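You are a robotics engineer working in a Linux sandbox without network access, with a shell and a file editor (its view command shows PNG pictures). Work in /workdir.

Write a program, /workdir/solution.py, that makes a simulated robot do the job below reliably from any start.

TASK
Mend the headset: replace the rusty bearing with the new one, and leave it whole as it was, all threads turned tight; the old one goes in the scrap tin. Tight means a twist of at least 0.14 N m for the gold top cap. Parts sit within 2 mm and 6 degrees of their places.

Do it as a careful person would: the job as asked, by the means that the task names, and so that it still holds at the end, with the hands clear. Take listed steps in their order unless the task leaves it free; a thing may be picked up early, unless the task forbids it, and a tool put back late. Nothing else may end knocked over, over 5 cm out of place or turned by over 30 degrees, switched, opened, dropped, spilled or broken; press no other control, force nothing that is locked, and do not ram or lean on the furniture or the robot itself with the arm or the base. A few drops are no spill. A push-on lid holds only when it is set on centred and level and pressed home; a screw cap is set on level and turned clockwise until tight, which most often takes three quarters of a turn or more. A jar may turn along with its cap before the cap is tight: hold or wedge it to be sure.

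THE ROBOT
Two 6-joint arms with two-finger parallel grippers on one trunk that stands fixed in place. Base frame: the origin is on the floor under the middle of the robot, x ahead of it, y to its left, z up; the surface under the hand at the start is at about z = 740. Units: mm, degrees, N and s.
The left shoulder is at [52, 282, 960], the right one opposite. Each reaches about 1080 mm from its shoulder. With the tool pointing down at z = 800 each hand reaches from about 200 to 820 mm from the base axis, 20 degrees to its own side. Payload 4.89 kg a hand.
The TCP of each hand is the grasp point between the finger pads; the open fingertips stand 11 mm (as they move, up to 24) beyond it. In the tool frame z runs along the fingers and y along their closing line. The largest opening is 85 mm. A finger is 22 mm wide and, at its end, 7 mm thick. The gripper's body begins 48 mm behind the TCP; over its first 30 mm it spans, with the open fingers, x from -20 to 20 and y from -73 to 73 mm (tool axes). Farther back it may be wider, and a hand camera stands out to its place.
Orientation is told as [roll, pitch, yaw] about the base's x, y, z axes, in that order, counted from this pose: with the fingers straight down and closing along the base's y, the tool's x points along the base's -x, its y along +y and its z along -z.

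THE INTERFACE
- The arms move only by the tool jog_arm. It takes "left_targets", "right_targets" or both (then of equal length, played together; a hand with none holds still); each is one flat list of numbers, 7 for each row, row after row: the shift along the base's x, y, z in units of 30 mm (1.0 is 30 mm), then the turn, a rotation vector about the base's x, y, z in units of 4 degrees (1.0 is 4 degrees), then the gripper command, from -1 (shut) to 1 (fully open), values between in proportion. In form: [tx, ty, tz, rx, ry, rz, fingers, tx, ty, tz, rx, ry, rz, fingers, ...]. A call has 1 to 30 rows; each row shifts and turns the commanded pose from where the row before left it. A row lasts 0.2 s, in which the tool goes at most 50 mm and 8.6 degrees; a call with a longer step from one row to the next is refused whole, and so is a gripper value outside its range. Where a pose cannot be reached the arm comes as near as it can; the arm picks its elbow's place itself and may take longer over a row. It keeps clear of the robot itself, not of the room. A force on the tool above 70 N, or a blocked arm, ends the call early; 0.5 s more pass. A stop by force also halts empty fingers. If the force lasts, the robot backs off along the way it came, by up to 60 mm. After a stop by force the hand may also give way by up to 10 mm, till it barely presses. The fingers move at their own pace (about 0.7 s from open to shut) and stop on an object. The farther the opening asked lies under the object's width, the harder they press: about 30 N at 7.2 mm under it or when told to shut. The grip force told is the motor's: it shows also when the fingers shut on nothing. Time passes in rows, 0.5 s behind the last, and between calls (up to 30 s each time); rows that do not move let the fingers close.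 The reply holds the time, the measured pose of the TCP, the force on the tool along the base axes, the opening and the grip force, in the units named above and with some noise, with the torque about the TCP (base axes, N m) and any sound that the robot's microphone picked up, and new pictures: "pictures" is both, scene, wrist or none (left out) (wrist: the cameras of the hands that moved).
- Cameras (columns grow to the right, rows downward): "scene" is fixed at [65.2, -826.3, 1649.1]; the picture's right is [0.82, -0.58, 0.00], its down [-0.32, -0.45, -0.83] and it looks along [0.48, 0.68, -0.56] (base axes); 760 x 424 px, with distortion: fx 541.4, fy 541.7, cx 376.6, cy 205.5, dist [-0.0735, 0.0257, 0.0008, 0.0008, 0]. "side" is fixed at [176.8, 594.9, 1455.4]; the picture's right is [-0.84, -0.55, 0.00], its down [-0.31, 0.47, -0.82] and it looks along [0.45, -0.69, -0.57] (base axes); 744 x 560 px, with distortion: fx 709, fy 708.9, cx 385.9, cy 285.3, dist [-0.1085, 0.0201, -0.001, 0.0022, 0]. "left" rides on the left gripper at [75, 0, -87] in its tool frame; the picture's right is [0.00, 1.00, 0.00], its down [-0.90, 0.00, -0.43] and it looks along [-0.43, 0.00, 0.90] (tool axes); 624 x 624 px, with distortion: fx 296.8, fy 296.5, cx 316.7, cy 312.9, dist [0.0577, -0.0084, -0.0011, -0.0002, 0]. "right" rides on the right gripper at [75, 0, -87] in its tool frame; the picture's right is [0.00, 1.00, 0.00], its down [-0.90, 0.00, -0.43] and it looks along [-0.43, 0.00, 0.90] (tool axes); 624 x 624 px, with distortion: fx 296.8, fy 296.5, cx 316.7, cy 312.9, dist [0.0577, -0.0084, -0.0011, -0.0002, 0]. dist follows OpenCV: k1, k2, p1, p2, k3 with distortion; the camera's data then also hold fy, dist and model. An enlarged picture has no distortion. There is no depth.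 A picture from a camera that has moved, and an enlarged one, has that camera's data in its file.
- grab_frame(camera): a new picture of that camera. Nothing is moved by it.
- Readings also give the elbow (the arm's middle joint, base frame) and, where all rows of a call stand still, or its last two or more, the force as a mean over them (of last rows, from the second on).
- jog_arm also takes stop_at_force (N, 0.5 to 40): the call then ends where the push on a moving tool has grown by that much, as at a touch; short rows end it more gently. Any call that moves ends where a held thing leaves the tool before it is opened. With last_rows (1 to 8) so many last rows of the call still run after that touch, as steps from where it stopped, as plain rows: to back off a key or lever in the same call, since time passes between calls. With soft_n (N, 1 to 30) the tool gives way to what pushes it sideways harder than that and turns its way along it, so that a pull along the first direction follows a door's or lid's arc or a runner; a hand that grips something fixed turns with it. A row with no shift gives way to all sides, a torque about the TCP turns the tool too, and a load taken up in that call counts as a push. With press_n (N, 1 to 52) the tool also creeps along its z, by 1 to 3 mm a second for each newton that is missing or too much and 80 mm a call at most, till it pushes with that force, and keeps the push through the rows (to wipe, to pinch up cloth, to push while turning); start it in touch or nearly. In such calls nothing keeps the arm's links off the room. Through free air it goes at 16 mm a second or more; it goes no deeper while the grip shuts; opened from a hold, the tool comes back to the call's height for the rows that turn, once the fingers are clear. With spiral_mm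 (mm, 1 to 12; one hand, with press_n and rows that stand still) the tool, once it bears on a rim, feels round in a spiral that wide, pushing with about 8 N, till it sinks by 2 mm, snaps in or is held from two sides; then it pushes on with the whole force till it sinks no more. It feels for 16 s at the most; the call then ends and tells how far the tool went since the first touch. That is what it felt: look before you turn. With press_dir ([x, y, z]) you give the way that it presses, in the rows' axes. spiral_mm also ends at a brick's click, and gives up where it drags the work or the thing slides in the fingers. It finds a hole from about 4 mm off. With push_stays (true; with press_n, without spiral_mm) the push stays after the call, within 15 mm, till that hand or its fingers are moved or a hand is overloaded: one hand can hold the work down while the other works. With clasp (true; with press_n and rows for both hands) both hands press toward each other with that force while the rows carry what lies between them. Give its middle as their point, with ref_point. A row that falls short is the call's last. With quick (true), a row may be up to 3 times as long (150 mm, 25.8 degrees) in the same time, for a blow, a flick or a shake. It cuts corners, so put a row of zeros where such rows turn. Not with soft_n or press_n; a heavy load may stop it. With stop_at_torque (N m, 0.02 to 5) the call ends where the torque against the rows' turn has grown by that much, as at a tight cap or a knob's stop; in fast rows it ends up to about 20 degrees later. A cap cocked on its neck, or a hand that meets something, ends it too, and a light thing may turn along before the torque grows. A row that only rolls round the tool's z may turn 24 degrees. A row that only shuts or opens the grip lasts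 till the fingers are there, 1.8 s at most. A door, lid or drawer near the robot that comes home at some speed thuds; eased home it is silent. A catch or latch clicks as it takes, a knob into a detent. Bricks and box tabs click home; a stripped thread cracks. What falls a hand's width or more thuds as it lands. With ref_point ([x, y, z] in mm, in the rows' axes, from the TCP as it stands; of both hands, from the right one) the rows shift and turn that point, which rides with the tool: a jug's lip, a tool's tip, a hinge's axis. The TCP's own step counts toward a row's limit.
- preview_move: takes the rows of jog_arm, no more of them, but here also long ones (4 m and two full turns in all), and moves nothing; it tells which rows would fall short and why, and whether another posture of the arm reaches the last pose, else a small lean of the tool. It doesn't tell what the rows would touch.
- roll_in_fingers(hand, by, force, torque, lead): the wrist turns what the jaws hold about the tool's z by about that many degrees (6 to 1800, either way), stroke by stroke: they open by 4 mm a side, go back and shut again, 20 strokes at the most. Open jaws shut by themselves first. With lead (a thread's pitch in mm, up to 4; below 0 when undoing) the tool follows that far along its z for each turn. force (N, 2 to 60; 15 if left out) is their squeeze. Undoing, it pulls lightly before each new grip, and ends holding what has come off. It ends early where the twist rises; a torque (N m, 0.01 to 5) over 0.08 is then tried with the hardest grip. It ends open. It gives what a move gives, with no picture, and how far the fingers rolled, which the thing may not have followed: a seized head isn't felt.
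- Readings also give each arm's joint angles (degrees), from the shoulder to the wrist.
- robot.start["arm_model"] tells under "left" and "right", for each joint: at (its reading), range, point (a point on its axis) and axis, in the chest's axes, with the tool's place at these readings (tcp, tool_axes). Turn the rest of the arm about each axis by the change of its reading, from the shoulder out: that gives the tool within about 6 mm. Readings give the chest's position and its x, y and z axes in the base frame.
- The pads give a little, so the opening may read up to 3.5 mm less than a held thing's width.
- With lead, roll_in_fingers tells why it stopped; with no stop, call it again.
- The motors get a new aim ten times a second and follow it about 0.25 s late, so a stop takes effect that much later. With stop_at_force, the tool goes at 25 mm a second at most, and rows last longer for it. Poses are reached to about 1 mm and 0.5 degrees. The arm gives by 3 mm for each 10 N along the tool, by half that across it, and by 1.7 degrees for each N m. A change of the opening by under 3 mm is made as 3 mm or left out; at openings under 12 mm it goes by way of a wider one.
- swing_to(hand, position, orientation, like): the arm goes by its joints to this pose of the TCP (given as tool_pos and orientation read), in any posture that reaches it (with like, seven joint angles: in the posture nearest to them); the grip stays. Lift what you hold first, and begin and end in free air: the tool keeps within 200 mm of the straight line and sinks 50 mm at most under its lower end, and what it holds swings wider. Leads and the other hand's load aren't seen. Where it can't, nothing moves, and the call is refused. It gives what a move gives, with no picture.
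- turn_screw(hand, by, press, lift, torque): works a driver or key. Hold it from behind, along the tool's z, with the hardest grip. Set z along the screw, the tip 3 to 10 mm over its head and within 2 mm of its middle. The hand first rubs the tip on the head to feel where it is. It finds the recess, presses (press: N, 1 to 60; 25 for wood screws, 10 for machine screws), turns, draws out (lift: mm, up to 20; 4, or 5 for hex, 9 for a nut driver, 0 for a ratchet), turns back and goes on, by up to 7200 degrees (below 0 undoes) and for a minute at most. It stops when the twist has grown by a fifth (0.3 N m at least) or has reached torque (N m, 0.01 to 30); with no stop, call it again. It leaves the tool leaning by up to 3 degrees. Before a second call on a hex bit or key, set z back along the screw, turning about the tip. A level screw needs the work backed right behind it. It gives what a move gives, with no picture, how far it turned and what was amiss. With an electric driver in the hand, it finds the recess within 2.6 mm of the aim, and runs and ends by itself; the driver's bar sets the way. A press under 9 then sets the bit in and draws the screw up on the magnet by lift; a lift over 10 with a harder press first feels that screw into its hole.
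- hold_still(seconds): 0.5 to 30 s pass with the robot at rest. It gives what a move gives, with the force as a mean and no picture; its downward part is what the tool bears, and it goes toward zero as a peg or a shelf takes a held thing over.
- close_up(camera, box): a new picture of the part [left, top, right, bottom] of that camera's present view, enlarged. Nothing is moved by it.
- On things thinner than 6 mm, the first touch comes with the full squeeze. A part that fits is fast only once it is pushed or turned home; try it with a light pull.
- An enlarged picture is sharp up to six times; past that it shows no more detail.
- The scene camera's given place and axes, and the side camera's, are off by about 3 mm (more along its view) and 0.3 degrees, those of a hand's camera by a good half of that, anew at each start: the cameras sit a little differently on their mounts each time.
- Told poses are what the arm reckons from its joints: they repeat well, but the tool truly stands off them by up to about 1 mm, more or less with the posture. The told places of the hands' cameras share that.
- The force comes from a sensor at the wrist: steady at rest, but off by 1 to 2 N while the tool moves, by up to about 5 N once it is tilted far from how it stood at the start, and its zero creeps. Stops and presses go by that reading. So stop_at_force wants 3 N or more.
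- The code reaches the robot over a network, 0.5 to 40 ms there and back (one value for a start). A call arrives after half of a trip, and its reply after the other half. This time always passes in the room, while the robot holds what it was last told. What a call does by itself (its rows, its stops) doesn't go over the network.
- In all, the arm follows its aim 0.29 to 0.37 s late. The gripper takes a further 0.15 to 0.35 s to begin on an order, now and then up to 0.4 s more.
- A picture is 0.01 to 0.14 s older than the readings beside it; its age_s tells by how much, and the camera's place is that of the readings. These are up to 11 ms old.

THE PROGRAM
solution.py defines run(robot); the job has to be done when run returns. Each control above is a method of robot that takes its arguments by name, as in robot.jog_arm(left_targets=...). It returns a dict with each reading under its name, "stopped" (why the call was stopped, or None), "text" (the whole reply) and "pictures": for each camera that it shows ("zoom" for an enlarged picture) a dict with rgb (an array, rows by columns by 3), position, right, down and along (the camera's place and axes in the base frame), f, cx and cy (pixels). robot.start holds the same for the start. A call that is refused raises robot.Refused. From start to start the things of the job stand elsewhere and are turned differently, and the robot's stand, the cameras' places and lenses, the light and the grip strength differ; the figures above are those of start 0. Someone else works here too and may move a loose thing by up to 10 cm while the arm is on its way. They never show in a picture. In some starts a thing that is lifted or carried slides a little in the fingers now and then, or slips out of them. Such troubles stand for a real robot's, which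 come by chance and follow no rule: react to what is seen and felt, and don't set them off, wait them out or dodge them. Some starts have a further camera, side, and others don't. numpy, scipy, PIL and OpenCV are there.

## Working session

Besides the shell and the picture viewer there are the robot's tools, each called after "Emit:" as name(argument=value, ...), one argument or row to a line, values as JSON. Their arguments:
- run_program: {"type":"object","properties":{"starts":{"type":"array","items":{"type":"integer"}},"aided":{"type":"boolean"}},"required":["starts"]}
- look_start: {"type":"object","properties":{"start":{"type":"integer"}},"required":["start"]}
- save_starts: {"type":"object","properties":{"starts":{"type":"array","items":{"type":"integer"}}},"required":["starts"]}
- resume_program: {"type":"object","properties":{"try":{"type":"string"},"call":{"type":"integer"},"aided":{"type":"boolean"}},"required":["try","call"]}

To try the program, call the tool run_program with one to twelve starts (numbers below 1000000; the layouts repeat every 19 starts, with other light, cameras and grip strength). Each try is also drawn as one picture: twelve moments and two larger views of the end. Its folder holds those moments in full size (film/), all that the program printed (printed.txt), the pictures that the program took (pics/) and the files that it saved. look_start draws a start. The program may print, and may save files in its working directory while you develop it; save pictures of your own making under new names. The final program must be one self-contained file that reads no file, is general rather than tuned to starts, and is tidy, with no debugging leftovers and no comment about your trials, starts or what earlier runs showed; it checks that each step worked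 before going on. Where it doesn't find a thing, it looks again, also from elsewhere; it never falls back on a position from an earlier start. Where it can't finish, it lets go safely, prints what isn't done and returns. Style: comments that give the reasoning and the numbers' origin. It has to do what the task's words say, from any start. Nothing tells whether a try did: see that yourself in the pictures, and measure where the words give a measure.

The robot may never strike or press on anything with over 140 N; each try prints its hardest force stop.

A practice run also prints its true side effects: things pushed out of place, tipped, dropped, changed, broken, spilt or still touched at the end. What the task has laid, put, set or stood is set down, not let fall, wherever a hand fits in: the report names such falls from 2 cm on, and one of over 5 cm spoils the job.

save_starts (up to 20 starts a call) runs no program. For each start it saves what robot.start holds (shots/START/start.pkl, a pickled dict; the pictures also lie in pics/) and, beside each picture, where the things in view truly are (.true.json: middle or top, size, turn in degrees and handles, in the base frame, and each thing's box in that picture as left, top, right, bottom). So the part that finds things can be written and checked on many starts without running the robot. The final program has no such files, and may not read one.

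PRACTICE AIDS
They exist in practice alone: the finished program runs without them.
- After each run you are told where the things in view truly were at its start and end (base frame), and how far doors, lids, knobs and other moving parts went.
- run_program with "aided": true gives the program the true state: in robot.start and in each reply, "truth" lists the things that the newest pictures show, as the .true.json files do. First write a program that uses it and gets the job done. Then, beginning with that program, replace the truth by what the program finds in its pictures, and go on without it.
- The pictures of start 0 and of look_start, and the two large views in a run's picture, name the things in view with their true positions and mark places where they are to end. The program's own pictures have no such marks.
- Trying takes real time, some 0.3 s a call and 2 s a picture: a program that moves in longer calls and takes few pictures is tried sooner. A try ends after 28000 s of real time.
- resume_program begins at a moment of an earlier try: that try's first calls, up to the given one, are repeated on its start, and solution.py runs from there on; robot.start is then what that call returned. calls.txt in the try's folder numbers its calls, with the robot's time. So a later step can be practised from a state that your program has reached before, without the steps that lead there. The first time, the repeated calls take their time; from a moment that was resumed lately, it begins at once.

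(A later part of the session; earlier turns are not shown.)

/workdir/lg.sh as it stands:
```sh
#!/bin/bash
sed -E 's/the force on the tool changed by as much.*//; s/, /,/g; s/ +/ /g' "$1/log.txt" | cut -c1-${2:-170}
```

```bash
cd /workdir && sed -n 420,840p main.py
```

```text
            fits += settle(starts[first - back], height)
    return best(fits)


# ----------------------------------------------------------------------------------------- the arm

class Arm:
    def __init__(self, robot, side):
        self.robot, self.side, self.reply = robot, side, robot.start
        model, picture = robot.start['arm_model'][side], robot.start['pictures'][side]
        self.shoulder = np.add(robot.start['chest position'], model['point'][0])
        self.roll_sense = np.sign(model['axis'][-1][2])
        self.lens, self.size = lens(picture), picture['rgb'].shape[1::-1]
        axes = np.transpose([picture['right'], picture['down'], picture['along']])
        self.mount = self.pose.inv() * Pose(picture['position'], Rotation.from_matrix(axes))
        self.wood = wood_tone(picture['rgb'])
        self.aim = self.pose   # the commanded pose, from which rows count
        self.fingers = 1.0
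        self.load = None   # the opening at which a part is held

    def read(self, name):
        return np.array(self.reply[f'{self.side}_{name}'], float)

    @property
    def pose(self):
        return Pose(self.read('tool_pos'), Rotation.from_euler('xyz', self.read('orientation'), degrees=True))

    @property
    def opening(self):
        return float(self.read('gripper_width'))

    @property
    def wound(self):
        """How far the last joint has turned the hand anticlockwise from the middle of its range."""
        return self.roll_sense * self.read('joint angles')[-1]

    def bearing(self, place):
        """Roughly the hand's yaw at this place when the last joint is in the middle of its range."""
        return direction(place - self.shoulder)

    def spare_reach(self, pose):
        return REACH - np.linalg.norm(pose.apply(WRIST * UP) - self.shoulder)

    def wrist_height(self, pose):
        """Of the joint 100 mm behind the wrist, which dips when the hand points away from the robot."""
        back = np.cross(pose.axis, turn(self.bearing(pose.place)).apply(LEFT))
        return pose.apply(WRIST * UP)[2] + 100 * back[2] / np.linalg.norm(back)

    def within_reach(self, pose):
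        """The pose, drawn toward the shoulder at the same height if it is too far out."""
        while self.spare_reach(pose) < 0:
            pose = pose.shifted(turn(self.bearing(pose.place)).apply(-2 * AHEAD))
        return pose

    def play(self, rows, **options):
        """Run rows of (shift in mm, turn in degrees); returns whether they were stopped."""
        for first in range(0, len(rows), 30):
            targets = []
            for row in rows[first:first + 30]:
                targets += [*(row / (30, 30, 30, 4, 4, 4)).tolist(), self.fingers]
                self.aim = Pose(self.aim.place + row[:3], Rotation.from_rotvec(row[3:], degrees=True) * self.aim.attitude)
            self.reply = self.robot.jog_arm(**{f'{self.side}_targets': targets}, **options)
            stopped, error = self.reply['stopped'], self.pose.place - self.aim.place
            if stopped or 'press_n' in options or np.linalg.norm(error) > 8 or angle(self.pose, self.aim) > 2:
                self.aim = self.pose
            elif np.linalg.norm(self.read('contact_force')) < 2.5:
                # The joints stick, so each move ends some 0.3 mm off by chance: believe only a part of the error.
                self.aim = self.aim.shifted(0.4 * error)
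            if self.load and (self.opening < self.load - 4 or 'left the tool' in (stopped or '')):
                self.load = None
                raise Slipped
            if stopped:
                return True
        return False

    def rest(self, rows=2, **options):
        return self.play([np.zeros(6)] * rows, **options)

    def move(self, *goals, step=40, **options):
        """Go through the poses on straight lines, turning whichever way keeps the last joint in range."""
        def coordinates(pose, wound=0):
            middle = self.bearing(pose.place) + wound
            lean = (pose.attitude * turn(-pose.yaw)).as_rotvec(degrees=True)
            return np.r_[pose.place, lean, middle + wrap(pose.yaw - middle)]

        last, start, rows = self.aim, coordinates(self.aim, self.wound), []
        for goal in goals:
            # Sticking joints overshoot a turn of under half a degree, so it is left out.
            end = coordinates(goal) if angle(goal, last) > 0.5 else np.r_[goal.place, start[3:]]
            way = np.abs(end - start)
            count = max(np.linalg.norm(way[:3]) / step, (np.linalg.norm(way[3:6]) + way[6]) / 8)
            for at in np.linspace(start, end, int(count) + 2)[1:]:
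                pose = Pose(at[:3], Rotation.from_rotvec(at[3:6], degrees=True) * turn(at[6]))
                rows.append(np.r_[pose.place - last.place, (pose.attitude * last.attitude.inv()).as_rotvec(degrees=True)])
                last = pose
            start = end
        return self.play(rows, **options)

    def shift(self, by, **options):
        return self.move(self.aim.shifted(by), **options)

    def feel_down(self, expected, beyond, force=4):
        """Sink till something is touched: briskly to 5 mm over the expected height, then at 7 mm a second."""
        pose = self.aim
        if pose.place[2] > expected + 6 and self.move(pose.at_height(expected + 5), step=5, stop_at_force=force + 4):
            return True
        return self.move(pose.at_height(expected - beyond), step=1.5, stop_at_force=force)

    def roll(self, degrees, pitch=0.0, step=23.9, **options):
        """Turn about the vertical, rising or sinking with a thread of that pitch."""
        count = int(abs(degrees) / step) + 1
        return self.play([np.r_[0, 0, pitch / 360, 0, 0, 1] * degrees / count] * count, **options)

    def wind_to(self, degrees):
        self.roll(degrees - self.wound)

    def open_to(self, opening):
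        self.load = None
        fingers = opening / 42.5 - 1
        if fingers != self.fingers:
            self.fingers = fingers
            self.rest(1)

    def grip(self, width):
        self.load, self.fingers = None, -1
        if self.rest(1):   # a jolt has halted the fingers
            self.rest(3)
        if not -4 < self.opening - width < 3:   # the pads give by up to 3.5 mm
            raise Slipped
        self.load = self.opening

    def view(self, picture, hidden=()):
        hand = self.pose
        return View(picture, hand * self.mount, self.wood, [*map(hand.apply, hand_outline(self.opening)), *hidden])

    def look(self, hidden=()):
        return self.view(self.robot.grab_frame(camera=self.side)['pictures'][self.side], hidden)

    def look_at(self, place, radius, hidden=()):
        """An enlarged view of that much room round a place."""
        camera = Camera(self.lens, self.pose * self.mount)
        half = np.clip(1.2 * radius * camera.pixels_per_mm(place), 52, min(self.size) / 2)
        middle = np.clip(camera.project(place), half, np.subtract(self.size, half))
        reply = self.robot.close_up(camera=self.side, box=[int(edge) for edge in (*(middle - half), *(middle + half))])
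        return self.view(reply['pictures']['zoom'], hidden)


# ----------------------------------------------------------------------------------------- the job

ATTEMPTS = 12   # setting a tumbled stem right can take four
HOVER = 45   # the hand looks at a part from this far back; it also clears the tin's 28 mm walls


class Job:
    def __init__(self, robot):
        self.arms = [Arm(robot, side) for side in ('left', 'right')]
        self.arm = None
        self.foot = None      # where the steerer's axis meets the bench
        self.heading = 0.0    # the stem's yaw as it was found
        self.stack = [RUSTY, COVER, SLEEVE, STEM, CAP]
        self.loose = {}       # the last known pose of each part that is neither fitted nor held
        self.tin = None
        self.plan = None      # a view of the bench in front of the headset, and its bare pixels
        self.spots = []       # bare places on the bench
        self.grip = None      # the held part's pose in the hand
        self.misses = []      # (place, hand's yaw) of grasps that failed
        self.unsure = set()   # loose parts that have fallen or toppled since they were seen

    @property
    def bench(self):
        return self.foot[2]

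    @property
    def facing(self):
        """The hand's yaw at the headset: the jaws close across the stem, the camera is on the robot's side."""
        return wrap(2 * self.heading) / 2

    @property
    def stack_top(self):
        return self.stack[-1].seat + self.stack[-1].half if self.stack else TUBE_TOP

    def seated(self, part):
        return Pose(self.foot + part.seat * UP, turn(self.heading))

    def on_axis(self, tip_height, opening):
        """The hand over the steerer, its fingertips that high over the bench."""
        return Pose(self.foot + (tip_height + fingertip(opening)) * UP, turn(self.facing))

    def tip_height(self):
        return self.arm.pose.place[2] - fingertip(self.arm.opening) - self.bench

    # ---- keeping clear

    def known_bodies(self, but=None):
        """The headset and the loose parts, as convex bodies."""
        poses = {**{part: self.seated(part) for part in self.stack}, **self.loose}
        return [self.foot + discs((TUBE_RADIUS, 0), (TUBE_RADIUS, TUBE_TOP)),
                self.foot + discs((STEERER_WIDTH / 2 + 1, TUBE_TOP), (STEERER_WIDTH / 2 + 1, STEERER_TOP + 1))] + [
            pose.apply(1.08 * body) for part, pose in poses.items() if part is not but for body in part.shape.bodies]

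    def obstacles(self, but=None):
        """Rows of (x, y, top, radius): posts standing on the bench that fill all that is known."""
        posts = [(*(body.min(0) + body.max(0))[:2] / 2, body[:, 2].max(), np.hypot(*np.ptp(body, axis=0)[:2]) / 2.6)
                 for body in self.known_bodies(but)]
        if self.tin:
            corners = self.tin.apply(TIN_WALLS)
            posts += [(*point, 3) for a, b in zip(corners, np.roll(corners, 1, 0)) for point in np.linspace(a, b, 16)]
        return np.array(posts)

    def is_bare(self, place):
        view, bare = self.plan
        patch = np.r_[place[:2], self.bench] + discs(*((radius, 0) for radius in range(4, 44, 3)))
        return view.sample(bare, patch[None]).mean() > 0.97

    def choose(self, part, options, room):
        """Of (cost, hand pose, opening, ...), the cheapest that is in reach and leaves `room` round the hand."""
        arm, posts, best, least = self.arm, self.obstacles(but=part), None, 300
        load = np.c_[self.grip.apply(part.shape.points), 0 * part.shape.points[:, 0]][::6] if arm.load else np.empty((0, 4))
        for cost, hand, opening, *more in sorted(options, key=lambda option: option[0]):
            if cost >= least:
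                break
            # Leaning by more than 45 degrees brings the hand's body down to the height of the pegs.
            if (abs(wrap(hand.yaw - arm.bearing(hand.place))) > 145 or arm.wrist_height(hand) < self.bench + 95
                    or hand.tilt > 46 and not self.is_bare(hand.apply(100 * UP))):
                continue
            way = (hand, hand.shifted(HOVER * hand.axis))
            balls = np.vstack([hand_balls(opening), load])
            gaps = np.array([pose.apply(balls[:, :3]) for pose in way])[:, :, None] - posts[:, :3]
            beside, above = np.hypot(gaps[..., 0], gaps[..., 1]) - posts[:, 3], gaps[..., 2]
            clearance = (np.maximum(beside, above) - balls[:, 3:]).min()
            reach = min(map(arm.spare_reach, way))
            cost += 2 * max(0, room - clearance) + 20 * max(0, 2 - clearance) + 40 * max(0, 4 - reach)
            if cost < least:
                best, least = (hand, opening, *more), cost
        if best is None:
            raise Failure(f'the hand cannot get at the {part.name}')
        return best

    def travel(self, goal, part=None):
        """Go up, across and down, with the fingers and any held part passing 10 mm over the headset."""
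        arm, start = self.arm, self.arm.aim
        hang = fingertip(0)
        if part:
            hang = max([hang] + [hand.place[2] - self.lowest(part, hand) for hand in (start, goal)])
        cruise = self.bench + max(self.stack_top, STEERER_TOP) + 10 + hang
        via = [pose.at_height(cruise) for pose in (start, goal) if pose.place[2] < cruise]
        if apart(start.place, goal.place) < 8 and angle(start, goal) < 8:
            via = []
        if arm.move(*map(arm.within_reach, via + [goal])):
            raise Failure('the arm met something on its way')

    def lowest(self, part, hand):
        """The height of the held part's lowest point."""
        solid = np.vstack([part.shape.points, discs((3 if part is CAP else 16, -part.half))])
        return (hand * self.grip).apply(solid)[:, 2].min()

    # ---- finding things

    def lookouts(self):
        """Views of the bench: those of the start, then from farther and farther out with the hands tipped ahead."""
        for arm in self.arms:
            yield arm, arm.view(arm.robot.start['pictures'][arm.side])
        for x, y in ((420, 330), (600, 250), (450, 600)):
            for arm in self.arms:
                arm.move(Pose((x, np.copysign(y, arm.shoulder[1]), 1180), turn(-20, LEFT)))
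                yield arm, arm.look()

    def find_headset(self):
        """The cap is the gold disc that has a green tube under it."""
        for arm, view in self.lookouts():
            for place in view.patches(CAP.shape, np.array([650, 0, BENCH + CAP.seat]), 700)[:6]:
                cap, agreement = fit([view], CAP.shape, Pose(place), 'xy')
                foot = cap.place - CAP.seat * UP
                if agreement > RECOGNISED and view.share('stand', foot + discs((15, 0), (30, 0), (12, 50))) > 0.2:
                    self.foot = foot
                    return
        raise Failure('the headset is nowhere to be seen')

    def engage(self, places):
        """Work with the arm that has most reach to spare at these places; the other stands aside."""
        self.arm, idle = sorted(self.arms, key=lambda arm: -min(arm.spare_reach(Pose(place)) for place in places))
        for arm in (idle, self.arm):
            if arm.aim.place[2] < self.bench + 300:
                arm.move(arm.within_reach(arm.aim.at_height(self.bench + 310)))
        idle.move(Pose((380, np.copysign(560, idle.shoulder[1]), 1200)))

    def stations(self, place):
        """Wide views of a place from several sides, so that the headset cannot hide the same spot in all."""
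        for offset in ((-20, 0), (-20, -140), (-20, 140), (-170, 0), (90, 0)):
            self.travel(Pose(np.r_[place[:2] + offset, self.bench + 310]))
            yield self.arm.look(self.known_bodies())

    def survey(self):
        """Find the stem's heading, bare bench, the tin and the new bearing; then settle which arm works."""
        self.engage([self.on_axis(self.stack_top, 0).place])
        self.travel(Pose(self.foot + (-110, 0, 310)))
        view = self.arm.look_at(self.seated(STEM).place, 110)
        cap, _ = fit([view], CAP.shape, self.seated(CAP), 'xy')
        self.foot = cap.place - CAP.seat * UP
        stem, agreement = best(fit([view], STEM.shape, Pose(self.seated(STEM).place, turn(yaw)), 'c')
                               for yaw in range(0, 360, 30))
        if agreement < RECOGNISED:
            raise Failure('the stem is not on the headset')
        self.heading = stem.yaw
        self.find_spots(self.arm.look())
        self.find_tin(self.foot)
        self.loose[NEW] = self.find(NEW, self.foot)
        self.unsure.add(NEW)   # the camera's place is not yet gauged
        # The hand may lean for the tin, which gains it some 90 mm.
        self.engage([self.on_axis(self.stack_top + 10, 0).place, self.loose[NEW].place + 60 * UP,
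                     self.tin.place + turn(direction(self.tin.place)).apply(-90 * AHEAD)])

    def find_spots(self, view):
        """Bare bench is wood or mat without the sharp edges that peg boards of the same wood have."""
        light = view.tones[..., 2]
        edges = np.abs(light - cv2.GaussianBlur(light, (0, 0), 4)) > 0.15
        self.plan = view, view.mask('bench') * ~edges
        self.spots = list(filter(self.is_bare, (self.foot + turn(bearing).apply(radius * AHEAD)
                                                for radius in (150, 190, 230) for bearing in range(90, 271, 15))))
        if len(self.spots) < 4:
            raise Failure('there is no bare bench to lay the parts on')

    def see_tin(self, place):
        view = self.arm.look_at(place, 110)
        tin, agreement = best(fit([view], TIN, Pose(np.r_[place[:2], self.bench], turn(yaw)), 'xyc')
                              for yaw in range(0, 180, 45))
        if agreement > 0.92:   # a red cloth of about its size comes up to 0.88
            self.tin = tin
        return agreement > 0.92

    def find_tin(self, near):
        for view in self.stations(near):
            if any(self.see_tin(place) for place in view.patches(TIN, np.r_[near[:2], self.bench + 14], 330)[:3]):
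                return
        raise Failure('the scrap tin is nowhere to be seen')

    def glance(self, part, place):
        return self.arm.look_at(place, part.shape.radius + 25, self.known_bodies(but=part))

    def identify(self, part, views, place):
        return recognise(part, views, place, self.bench, 0 if self.is_bare(place) else PEGS)

    def examine(self, part, place):
        """Recognise a part in two views, which gives its height.

        They slant from the robot's side, since the lamp glares from above, and do not look past the headset.
        """
        def blocked(side):
            return apart(place, self.foot) < 170 and abs(wrap(side - direction(self.foot - place))) < 40

        views = []
        self.arm.open_to(85)
        for side in sorted((145, 215, 100, 260), key=blocked)[:2]:
            self.travel(Pose(place + turn(side).apply(90 * AHEAD), turn(side - 180)).at_height(self.bench + 225))
            views.append(self.glance(part, place))
        return self.identify(part, views, place)

    def find(self, part, near):
        """Search the bench for a part. Like parts of other jobs stand farther off, so near comes first."""
        for within, needed in ((220, 0.82), (450, 0.88), (220, RECOGNISED)):
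            for view in self.stations(near):
                places = view.patches(part.shape, np.r_[near[:2], self.bench + 2 * part.half], within)[:4]
                hints = [self.identify(part, [self.glance(part, place)], place) for place in places]
                for hint, agreement in sorted(hints, key=lambda found: -found[1]):
                    if agreement > needed - 0.2:
                        pose, agreement = self.examine(part, hint.apply(part.shape.middle))
                        if agreement > needed:
                            return pose
        raise Failure(f'the {part.name} is nowhere to be seen')

    def locate(self, part):
        """Hover over a loose part and return its pose; if it no longer lies as it did, search for it."""
        pose = self.loose.pop(part)
        if part not in self.unsure:
            hand, opening, _ = self.plan_grasp(part, pose)
            self.arm.open_to(opening)
            self.travel(hand.shifted(HOVER * hand.axis))
            views = [self.glance(part, pose.apply(part.shape.middle))]
            seen, agreement = fit(views, part.shape, pose, 'xyc')
            toppled = fit(views, part.shape, seen, 'xyzabc')[1] > agreement + 0.03
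            if agreement > RECOGNISED and apart(seen.place, pose.place) < 8 and not toppled:
                return seen
        pose = self.find(part, pose.place)
        (self.unsure.add if pose.tilt > 45 else self.unsure.discard)(part)
        return pose

    def gauge_headset(self):
        """Find the steerer's axis and the bench's height as the arm itself reckons them.

        A camera that sits off its told place shifts the cap one way in the first view and the other way
        after half a turn of the hand. That gives both the axis and the camera's place.
        """
        arm, sightings = self.arm, []
        arm.open_to(0)
        self.travel(self.on_axis(self.stack_top + 16, 0))
        for wound in (180 - STROKE / 2, -STROKE / 2):
            arm.open_to(CAP.width + 12)
            arm.wind_to(wound)
            arm.rest()
            cap, agreement = fit([arm.look_at(self.seated(CAP).place, 50)], CAP.shape, self.seated(CAP), 'xyz')
            if agreement < 0.85:
                raise Failure('the cap does not look as it should')
            sightings.append((cap.place, arm.pose.matrix))
            if len(sightings) == 1:
                self.foot = cap.place - CAP.seat * UP
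                self.foot[2] += self.feel_cap()
        height = self.seated(CAP).place[2]
        solution = np.linalg.lstsq(np.vstack([np.c_[AHEAD, LEFT, -axes] for _, axes in sightings]),
                                   np.concatenate([place - height * UP for place, _ in sightings]), rcond=None)[0]
        self.foot[:2] = solution[:2]
        arm.mount = arm.mount.shifted(solution[2:])

    def feel_cap(self):
        """How far the cap's top stands over its proper height, felt with shut fingers."""
        arm = self.arm
        above = Pose(self.on_axis(self.stack_top + 14, 0).place, arm.aim.attitude)
        arm.move(arm.within_reach(above))
        arm.open_to(0)
        if not arm.feel_down(above.place[2] - 14, 8):
            raise Failure('the cap is not where it was seen')
        excess = self.tip_height() + TOUCH_GIVE - self.stack_top
```

```bash
cd /workdir && sed -n 840,1260p main.py
```

```text
        excess = self.tip_height() + TOUCH_GIVE - self.stack_top
        arm.move(arm.within_reach(above))
        return excess

    # ---- taking and laying down

    def plan_grasp(self, part, pose):
        """The jaws close level and square to the part's axis; the hand leans with that axis as far as it can.

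        A stem that is not upright is taken by its arm, with the hand swayed so that it can roll the stem over.
        """
        up, ways = pose.axis, [(0, part.hold, LEVEL)]
        if part is STEM:
            along = pose.matrix[:, 0]
            yaws, up = direction(along) + np.array([0, 180]), np.cross(along, np.cross(UP, along))
            if pose.tilt > 45:
                ways = [(0, STEM_ARM, turn(np.copysign(20, pose.matrix[2, 1]), along))]
            ways.append((25, STEM_ARM, LEVEL))
        elif np.hypot(*up[:2]) > 0.15:
            yaws = direction(up) + np.array([0, 180])
        else:
            yaws = self.facing + np.arange(0, 360, 15)
        options = []
        for (extra, hold, sway), yaw in product(ways, yaws):
            middle, axis = pose.apply(hold.middle), turn(-yaw).apply(up)
            square = (direction((axis[2], axis[0])) + 135) % 360 - 135   # upside down counts as leaning far up
            extra += abs(wrap(yaw - self.facing)) / 30 + sum(30 * np.cos(np.radians(yaw - missed)) ** 4
                                                             for place, missed in self.misses if apart(place, middle) < 15)
            # With the camera lower than at -30 degrees it could not check the part.
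            for lean in {np.clip(square, -30, LEANS[1]), *range(-30, LEANS[1] + 1, 15)}:
                attitude, slope = sway * turn(yaw) * turn(lean, LEFT), abs(np.sin(np.radians(lean)))
                tips = middle - attitude.apply((hold.depth + 5 * slope) * UP)
                tips[2] = max(tips[2], self.bench + hold.gap + 11 * slope)   # a finger is 22 mm wide
                hand = Pose(tips + attitude.apply(fingertip(hold.width) * UP), attitude)
                options += [(extra + abs(square - lean) / 2 + (14 - slack) / 2, hand, hold.width + slack, hold)
                            for slack in (14, 7)]
        return self.choose(part, options, room=8)

    def pick_up(self, part):
        arm, pose = self.arm, self.locate(part)
        hand, opening, hold = self.plan_grasp(part, pose)
        middle = pose.apply(hold.middle)
        arm.open_to(opening)
        self.travel(hand.shifted(HOVER * hand.axis))
        if arm.move(hand.shifted((hold.depth + 22) * hand.axis), step=6, stop_at_force=8) \
                or arm.move(hand, step=3, stop_at_force=5):   # a fingertip has met something
            arm.shift(1.5 * hand.axis)
        self.misses.append((middle, hand.yaw))
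        if arm.pose.inv().apply(middle)[2] < -fingertip(hold.width) - 1:
            raise Slipped
        arm.grip(hold.width)
        self.misses.pop()
        self.grip = arm.pose.inv() * pose
        self.grip = self.grip.shifted(-self.grip.apply(hold.middle) * LEFT)   # the jaws centre it
        arm.shift(HOVER * UP, step=15)

    def take_off(self, part):
        """Draw the top part of the stack up off the steerer."""
        arm = self.arm
        if part is CAP:
            self.unscrew()
        else:
            arm.open_to(part.width + 12)
            self.travel(self.on_axis(max(self.stack_top, STEERER_TOP) + 10, part.width))
            arm.move(self.on_axis(self.stack_top + 10, part.width))
            if arm.move(self.on_axis(max(part.seat + part.bite, TUBE_TOP + 3), part.width), step=5, stop_at_force=8):
                raise Slipped
            if part.seat == TUBE_TOP:   # only 4 mm of a bearing stand out: feel for the tube's rim round it
                arm.open_to(part.width + 3.5)
                arm.feel_down(self.on_axis(TUBE_TOP, arm.opening).place[2], 5)
                arm.shift(0.5 * UP)
            arm.grip(part.width)
            self.grip = Pose((self.seated(part).place[2] - arm.pose.place[2]) * UP, turn(self.heading - self.facing))
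        self.stack.remove(part)
        rise = self.bench + max(self.stack_top, STEERER_TOP) + 8 - self.lowest(part, arm.pose)
        if arm.shift(rise * UP, step=5, stop_at_force=20):   # it has jammed, or the fingers hold the steerer
            raise Slipped

    def check_grip(self, part):
        """Measure how the part sits in the fingers, which leave it free along x and z and about y."""
        hand = self.arm.pose
        held = hand * self.grip
        view = self.arm.look_at(held.apply(part.shape.middle), part.shape.radius + 25)
        pose, agreement = fit([view], part.shown(held), held, 'xzbc' if part is STEM else 'xzb', hand.attitude)
        slide = np.linalg.norm(pose.apply(part.shape.middle) - held.apply(part.shape.middle))
        seen = agreement > RECOGNISED and slide < 18   # a fit that has run farther than the pads are long is wrong
        if seen:
            self.grip = hand.inv() * pose
        return seen

    def plan_release(self, part, places, opening, room):
        """Of (cost, place), where and how the hand can best stand its part upright.

        If the hand cannot lean that far, it brings the part past its tipping point and lets it settle.
        """
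        sway, level, _ = Rotation.align_vectors([UP], [self.grip.axis])[0].as_rotvec(degrees=True)
        sway = np.clip(sway, -SWAY, SWAY) * (abs(sway) > 30)
        level *= abs(level) > 4   # less than this is within the camera's error
        spin = direction(self.grip.matrix[:, 0]) - self.heading if part is STEM else -self.facing
        options = []
        for yaw in self.facing + np.arange(0, 360, 15):
            for lean in np.unique(np.clip(np.clip(level, *LEANS) + np.arange(-40, 41, 10), *LEANS)):
                hand = Pose((0, 0, 0), turn(yaw) * turn(sway, AHEAD) * turn(lean, LEFT))
                offset = np.r_[(hand * self.grip).place[:2], self.lowest(part, hand)]
                cost = abs(lean - np.clip(level, *LEANS)) * (5 if abs(level) > 90 else 1) + abs(wrap(yaw + spin)) / 10
                options += [(cost + extra, hand.shifted(place - offset), opening) for extra, place in places]
        return self.choose(part, options, room)[0]

    def set_down(self, part, hand, opening, early=12):
        """Lower the part by touch and let go, unless it meets something that much above the expected height."""
        arm = self.arm
        self.travel(hand.shifted(HOVER * UP), part)
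        if not arm.feel_down(hand.place[2], 35) or arm.pose.place[2] > hand.place[2] + early:
            arm.move(hand.shifted(HOVER * UP))
            return False
        self.loose[part] = arm.pose * self.grip
        if self.loose[part].tilt > 10 or abs(arm.pose.place[2] - hand.place[2]) > 6:
            self.unsure.add(part)
        arm.open_to(opening)
        arm.shift(HOVER * hand.axis, step=15)
        return True

    def lay_aside(self, part):
        """If the part comes to rest too early at one spot after another, it is the part that hangs low."""
        opening, spots = self.arm.load + 10, self.spots
        for early in (12, 12, HOVER):
            places = [((apart(spot, self.foot) + (spot - self.foot)[0] / 2) / 20, spot) for spot in spots]
            hand = self.plan_release(part, places, opening, room=30)
            if self.set_down(part, hand, opening, early):
                return True
            spots = [spot for spot in spots if apart(spot, (hand * self.grip).place) > 50] or spots
        raise Failure(f'there is no room to lay the {part.name} down')

    def scrap(self, part):
        """Set the part on the tin's floor. The fingers open only a little there, or they would wedge in it."""
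        opening = part.width + 5
        for _ in range(ATTEMPTS):
            aim = self.tin.place
            hand = self.plan_release(part, [(0, aim + TIN_FLOOR * UP)], opening, room=12)
            self.travel(self.arm.within_reach(hand.shifted(150 * UP)), part)
            if not self.see_tin(aim):
                self.find_tin(aim)
            if apart(self.tin.place, aim) < 4 and self.set_down(part, hand, opening):
                self.travel(self.arm.within_reach(hand.shifted(150 * UP)))
                if not self.see_tin(aim):
                    self.find_tin(aim)
                return (np.abs(self.tin.inv().apply(self.loose[part].place)) < TIN_WALLS[2] - 10).all()
        raise Failure('the tin does not stay where it was seen')

    # ---- fitting

    def press_stack(self, expected):
        """Straddle the steerer with the fingertips, press down what is on it, and return the height of its top.

        A ring that is cocked is touched on its high side first, which levels it.
        """
        # As deep down as a bearing, the knuckles need more room to pass the steerer's top.
        arm, opening = self.arm, STEERER_WIDTH + (2.6 if expected > TUBE_TOP + 8 else 7.5)
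        self.travel(self.on_axis(max(self.tip_height(), expected + 12), opening))
        arm.open_to(opening)
        for force in (8, 16, 24):
            arm.feel_down(self.on_axis(expected, opening).place[2], expected - self.stack_top + force / 2, force)
            height = self.tip_height() + TOUCH_GIVE
            if height < expected + 1.5:
                break
        arm.shift(6 * UP)
        return height

    def bring_over(self, part):
        """Hold the part just over the steerer; returns the hand's pose, or None if the part sits askew in it.

        The grip is checked beside the steerer, whose grey top would otherwise blend with the part.
        """
        arm = self.arm

        def over(shift):
            attitude = turn(self.heading - self.grip.yaw if part is STEM else self.facing)
            top = self.foot + (max(self.stack_top, STEERER_TOP) + 5 + part.half) * UP
            return Pose(top + shift - attitude.apply(self.grip.place), attitude)

        def square():
            return (self.grip.tilt < 6 and abs(self.grip.place[0]) < (2 if part is CAP else 4)
                    and abs(wrap(over(0).yaw - arm.bearing(self.foot))) < 145)

        if square():
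            side = turn(self.facing).apply(LEFT)
            self.travel(over(np.copysign(60, side @ (arm.shoulder - self.foot)) * side + 5 * UP), part)
            if self.check_grip(part) and square():
                arm.move(over(0))
                return over(0)
        self.lay_aside(part)
        return None

    def slide_on(self, part):
        """Slide a part down the steerer to its seat, and check that it is there."""
        arm, hand = self.arm, self.bring_over(part)
        if hand is None:
            return False
        # A bearing is let go when the fingertips reach the tube's rim.
        home = max(self.seated(part).place[2] - self.grip.place[2], self.on_axis(TUBE_TOP, part.width).place[2])
        if arm.move(hand.shifted(-12 * UP), step=2, stop_at_force=6):
            arm.rest(3, press_n=10, spiral_mm=5)   # it bears on the steerer's rim: feel round for the bore
        for _ in range(3):
            if home + 2.5 < arm.pose.place[2] < hand.place[2] - 9:
                arm.feel_down(home, 9, force=22)
        if arm.pose.place[2] > home + 4:
            arm.move(arm.aim.at_height(hand.place[2] + 3), step=12)
            self.lay_aside(part)
            return False
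        arm.open_to(part.width + 10)
        top = part.seat + part.half
        excess = self.press_stack(top) - top
        self.stack.append(part)
        return abs(excess) < 1.8 and (part is not STEM or self.align_stem())

    def stem_error(self):
        """How far the stem is turned from its heading at the start."""
        self.arm.open_to(85)
        self.travel(self.on_axis(self.stack_top + 40, 85))
        stem = self.seated(STEM)
        view = self.arm.look_at(stem.apply(STEM.shape.middle), 90)
        pose, agreement = best(fit([view], STEM.shape, stem * Pose((0, 0, 0), turn(by)), 'c') for by in (0, -25, 25))
        if agreement < RECOGNISED:
            raise Failure('the stem does not look as it should')
        return wrap(pose.yaw - self.heading)

    def align_stem(self):
        arm = self.arm
        for _ in range(3):
            error = self.stem_error()
            if abs(error) < 2.5:
                return True
            arm.open_to(STEM.width + 12)
            arm.move(self.on_axis(STEM.seat + STEM.bite, STEM.width) * Pose((0, 0, 0), turn(error)))
            arm.grip(STEM.width)
            arm.roll(-error, step=3)
            arm.open_to(STEM.width + 12)
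        return False

    # ---- the cap's thread

    def regrip_cap(self, wound):
        """Take the cap anew with the wrist wound for a stroke; returns the torque that the free hand reads."""
        arm = self.arm
        arm.open_to(CAP.width + 10)
        arm.wind_to(wound)
        arm.shift(self.on_axis(CAP_TIPS, CAP.width).place - arm.aim.place, step=10)
        zero = arm.read('wrist_torque')[2]
        arm.grip(CAP.width)
        return zero

    def cap_is_caught(self):
        """Pull the cap 4 mm up; if the thread holds, the arm gives instead, with some 10 N."""
        arm = self.arm
        before = arm.pose.place[2]
        arm.shift(4 * UP)
        caught = arm.pose.place[2] < before + 2 or arm.read('contact_force')[2] < -6
        arm.shift(-4 * UP)
        return caught

    def unscrew(self):
        arm = self.arm
        arm.open_to(CAP.width + 12)
        if apart(arm.pose.place, self.foot) > 5 or arm.pose.tilt > 1:
            self.travel(self.on_axis(self.stack_top + 10, CAP.width))
        for _ in range(9):
            self.regrip_cap(-STROKE / 2)
            arm.roll(30, PITCH, step=8)   # gently while it is tight
            arm.roll(STROKE - 30, PITCH)
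            if not self.cap_is_caught():
                self.grip = Pose(-(CAP.bite + fingertip(CAP.width)) * UP)
                return
        raise Failure('the cap does not come off')

    def nip_up(self):
        """Turn on in small steps and read the twist at rest; returns whether it came to be tight."""
        arm = self.arm
        zero, readings = self.regrip_cap(max(arm.wound, -90)), 0
        for _ in range(12):
            arm.play([np.r_[0, 0, 0, 0, 0, -4], np.zeros(6), np.zeros(6)])
            readings += arm.read('wrist_torque')[2] - zero > TIGHT
            if readings == 2:   # one might be noise
                return True
        return False

    def tighten(self):
        """Turn the held cap down till its twist is reached; returns whether it was."""
        arm = self.arm
        for stroke in range(10):
            # The twist builds up over the last 30 degrees, so these rows are short enough to stop in time.
            if arm.roll(-STROKE / 2 - arm.wound, PITCH, step=12, stop_at_torque=0.1) and self.nip_up():
                return True
            if stroke == 0 and not self.cap_is_caught():
                break
            self.regrip_cap(STROKE / 2)
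        return False

    def screw_on(self, part):
        arm, hand = self.arm, self.bring_over(part)
        if hand is None:
            return False
        arm.wind_to(STROKE / 2)
        # The thread begins 1 mm under the steerer's top.
        start = self.bench + STEERER_TOP - 1 + part.half - self.grip.place[2]
        arm.shift((self.foot - (arm.aim * self.grip).place) * (1, 1, 0))
        arm.feel_down(start, 5)
        arm.shift(-0.7 * UP)   # a light push, for the thread to catch
        self.stack.append(part)
        tight = self.tighten()
        arm.open_to(part.width + 10)
        return tight and abs(self.feel_cap()) < 1.8

    def check_stem(self):
        """Should the cap have dragged the stem round, slacken it, set the stem right and tighten again."""
        arm = self.arm
        for _ in range(3):
            if abs(self.stem_error()) < 4:
                return
            self.regrip_cap(0)
            arm.roll(120, PITCH, step=8)
            arm.open_to(CAP.width + 10)
            self.align_stem()
            self.regrip_cap(STROKE / 2)
            if not self.tighten():
                raise Failure('the cap does not come tight')
        raise Failure('the stem does not stay on its heading')

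    # ---- the whole

    def recover(self, part):
        """After a slip the part is either back on the steerer or lies about under the hand."""
        arm = self.arm
        place = arm.pose.place
        self.loose.pop(part, None)
        if part in self.stack:
            self.stack.remove(part)
        arm.open_to(max(arm.opening, part.width + 7))
        arm.move(arm.within_reach(arm.aim.shifted(15 * arm.aim.axis)))
        arm.rest(5)   # till it has stopped rolling
        if place[2] > self.bench + TUBE_TOP:
            self.travel(self.on_axis(max(self.stack_top, STEERER_TOP) + 25, 0))
            if self.press_stack(part.seat + part.half + THREAD * (part is CAP)) > self.stack_top + 2:
                self.stack.append(part)
                if part is STEM:
                    self.align_stem()
                return
        self.loose[part] = Pose(place)
        self.unsure.add(part)

    def carry(self, part, deliver):
        """Take a part from wherever it is and deliver it, afresh after any slip or failed check."""
        for _ in range(ATTEMPTS):
            try:
                (self.take_off if part in self.stack else self.pick_up)(part)
                self.check_grip(part)
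                if deliver(part):
                    return
            except Slipped:
                self.recover(part)
        raise Failure(f'the {part.name} did not get there in {ATTEMPTS} attempts')

    def steps(self):
        def carrying(part, deliver):
            return lambda: self.carry(part, deliver)

        return [('find the headset', self.find_headset),
                ('find the tin and the new bearing', self.survey),
                ('measure the headset', self.gauge_headset),
                *((f'take off the {part.name}', carrying(part, self.lay_aside)) for part in (CAP, STEM, SLEEVE, COVER)),
                ('put the rusty bearing in the tin', carrying(RUSTY, self.scrap)),
                *((f'fit the {part.name}', carrying(part, self.slide_on)) for part in (NEW, COVER, SLEEVE, STEM)),
                ('screw the cap tight', carrying(CAP, self.screw_on)),
                ('check the stem\'s heading', self.check_stem)]

    def withdraw(self):
        """Lower what is still held till it rests on something, let go, and take the hand clear."""
        arm = self.arm
        if arm is None:
            return
        try:
            if arm.load:
                arm.feel_down(self.bench + 40, 25)
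        except Slipped:
            pass
        arm.open_to(min(arm.opening + 8, 85))
        arm.move(arm.within_reach(arm.aim.at_height(self.bench + 240)), step=20)
        arm.move(arm.within_reach(Pose(self.foot + (-150, 0, 330))))


def run(robot):
    job = Job(robot)
    steps = job.steps()
    try:
        while steps:
            steps[0][1]()
            steps.pop(0)
        print('The headset is mended and the rusty bearing is in the tin.')
    except (Failure, Slipped, robot.Refused) as trouble:
        print(f'Stopped: {trouble or "a part slipped"}. Not done: {"; ".join(name for name, _ in steps)}.')
    job.withdraw()
```

```bash
cd /workdir && cp main.py main_v6.py && cat footer.py && cat mk.sh && cat ev.sh && awk 'length > 120 {print FILENAME": "FNR": "length}' main.py
```

```text
# ======== DEV FOOTER ========
import pickle as _pk, traceback as _tb, time as _time
np.set_printoptions(suppress=True, precision=1, linewidth=200)
_S = dict(n=0, depth=0, t=0, truth=[], calls=0, fits=[])
_LOG = open('log.txt', 'w')
def _log(*a): print(f"{_S['t']:6.1f} c{_S['calls']:<4}" + ' ' * _S['depth'], *a, file=_LOG, flush=True)
def _fmt(x):
    if isinstance(x, Pose): return f'<{x.place} yaw{x.yaw:.1f} tilt{x.tilt:.1f}>'
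    if isinstance(x, Part): return x.name
    if isinstance(x, Hold): return f'w{x.width}'
    if isinstance(x, Shape): return x.colour
    if isinstance(x, (tuple, list)): return '(' + ' '.join(_fmt(y) for y in x[:4]) + ')'
    if isinstance(x, (float, np.floating)): return f'{x:.2f}'
    if callable(x): return x.__name__
    if isinstance(x, View): return f'view{x.n}'
    return str(x)
_TN = {'gold top cap': 'gold top cap', 'stem': 'black stem', 'red sleeve': 'red steerer', 'bearing cover': 'bearing cover', 'rusty bearing': 'rusty', 'new bearing': 'new bearing'}
def _truth(part):
    for t in _S['truth']:
        if _TN[part.name] in t['name'] and 'centre' in t and t['centre'][2] != 774:
            c = np.array(t['centre'], float)
            if part is STEM: return f"TRUE mid {c} yaw{t['yaw'] + 90} tilt{t['tilt']}"
            return f"TRUE {c} yaw{t['yaw'] + 90} tilt{t['tilt']}"
    return ''
class _Robot:
    def __init__(s, r):
        s.r = r; s.start = dict(r.start); s.Refused = r.Refused
        if not {'left', 'right'} <= set(s.start.get('pictures') or {}):
            s.start['pictures'] = {c: r.grab_frame(camera=c)['pictures'][c] for c in ('left', 'right')}
    def __getattr__(s, name):
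        f = getattr(s.r, name)
        def g(**kw):
            rep = f(**kw); _S['calls'] += 1; _S['t'] = rep.get('time_s', _S['t'])
            if rep.get('pictures') and 'truth' in rep: _S['truth'] = rep['truth']
            if name == 'jog_arm':
                h = 'left' if 'left_targets' in kw else 'right'
                snd = [l for l in rep['text'].split('\n') if 'sound' in l or 'heard' in l or 'short' in l]
                opts = {k: v for k, v in kw.items() if 'targets' not in k}
                _log('  .', h[0], len(kw[h + '_targets']) // 7, opts or '', rep[h + '_tool_pos'], rep[h + '_orientation'], 'F', rep[h + '_contact_force'], 'Tz', rep[h + '_wrist_torque'][2], 'w', rep[h + '_gripper_width'], 'j6', rep[h + '_joint angles'][-1], ('STOP ' + rep['stopped'][:160]) if rep['stopped'] else '', *[x[:200] for x in snd])
            return rep
        return g
_vi = View.__init__
def _view_init(self, picture, pose, wood, hidden):
    _vi(self, picture, pose, wood, hidden); _S['n'] += 1; self.n = _S['n']
    pic = {k: v for k, v in picture.items() if k != 'rgb'}; pic['png'] = cv2.imencode('.png', picture['rgb'])[1]
    _pk.dump(dict(pic=pic, place=pose.place, quat=pose.attitude.as_quat(), wood=wood, hidden=hidden, truth=_S['truth']), open(f'v{self.n:03d}.pkl', 'wb'))
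View.__init__ = _view_init
_fit = fit
def fit(views, shape, pose, free, frame=LEVEL):
    r = _fit(views, shape, pose, free, frame)
    with open('fits.txt', 'a') as f:
        for view in views: print(view.n, shape.colour, free, *np.round(r[0].place, 2), *np.round(r[0].attitude.as_quat(), 4), round(r[1], 3), file=f)
    _S['last'] = r
    return r
_rec = recognise
def recognise(part, views, place, bench, raised):
    r = _rec(part, views, place, bench, raised)
    _log('= recognise', part.name, _fmt(r), *[f'v{v.n}' for v in views], _truth(part))
    with open('rec.txt', 'a') as f: print(repr((part.name, [v.n for v in views], place.tolist(), float(bench), raised, _truth(part))), file=f)
    return r
def _wrap(name):
    f = getattr(Job, name)
    def g(self, *a, **k):
        _log('>', name, *[_fmt(x) for x in a if not isinstance(x, list)]); _S['depth'] += 1
        try: r = f(self, *a, **k)
        except Exception as e:
            _S['depth'] -= 1; _log('<', name, 'RAISED', repr(e)); raise
        _S['depth'] -= 1; extra = ''
        if name == 'check_grip': extra = f"v{_S['n']} a{_S['last'][1]:.2f} grip {_fmt(self.grip)} abs {_fmt(self.arm.pose * self.grip)} {_truth(a[0])}"
        if name == 'locate': extra = f"v{_S['n']} a{_S['last'][1]:.2f} {_truth(a[0])}"
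        if name == 'see_tin': extra = f"v{_S['n']} a{_S['last'][1]:.2f} {_fmt(self.tin)} " + str([(t.get('top') or t['centre'], t['yaw']) for t in _S['truth'] if 'scrap' in t['name']])
        if name in ('find_headset', 'gauge_headset', 'survey'): extra = f'foot {self.foot} heading {self.heading:.1f} ' + (self.arm.side if self.arm else '')
        if name == 'find_spots': extra = f'{len(self.spots)} ' + ' '.join(str((s - self.foot)[:2].round().astype(int)) for s in self.spots)
        if name in ('stem_error', 'tell_stem_side'): extra = f"v{_S['n']} " + _truth(STEM)
        _log('<', name, _fmt(r) if r is not None else '', extra)
        return r
    g.__name__ = name
    setattr(Job, name, g)
for _n in 'find_headset survey find_spots see_tin find_tin find locate gauge_headset feel_cap plan_grasp pick_up take_off check_grip plan_release set_down lay_aside scrap press_stack bring_over slide_on stem_error align_stem cap_is_caught unscrew tighten screw_on check_stem recover carry withdraw'.split():
    if hasattr(Job, _n): _wrap(_n)
_run = run
def run(robot):
    try: _run(_Robot(robot))
    except Exception:
        _log(_tb.format_exc()); print(_tb.format_exc()[-900:])
    print('t', _S['t'], 'calls', _S['calls'], 'views', _S['n'], 'cpu', round(_time.process_time()))
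#!/bin/bash
cat /workdir/main.py /workdir/footer.py "$@" > /workdir/solution.py
#!/bin/bash
for d in "$@"; do echo "== $d $(grep -B3 '< tighten' $d/log.txt | grep -o 'Tz [-0-9.]*' | tr '\n' ' ')"; ./lg.sh $d 400 | grep -E '= recognise.*v[0-9]+ v[0-9]+|RAISED|passed its|check_grip False|set_down False|bring_over *$|slide_on False|screw_on False|scrap False|sound|heard|short' | grep -v -E '< (lay_aside|bring_over|slide_on|screw_on|carry|scrap) RAISED' | sed -E 's/grip <\[([^]]*)\]/g[\1]/; s/abs <[^>]*> //; s/gold top cap/cap/; s/red sleeve/slv/; s/bearing cover/cov/; s/rusty bearing/rus/; s/new bearing/new/; s/< //; s/= recognise/R/; s/ c[0-9]+ / /; s/ +/ /g; s/ v[0-9]+ v[0-9]+//' | cut -c1-140; done
main.py: 480: 122
main.py: 513: 122
main.py: 637: 124
main.py: 867: 123
```

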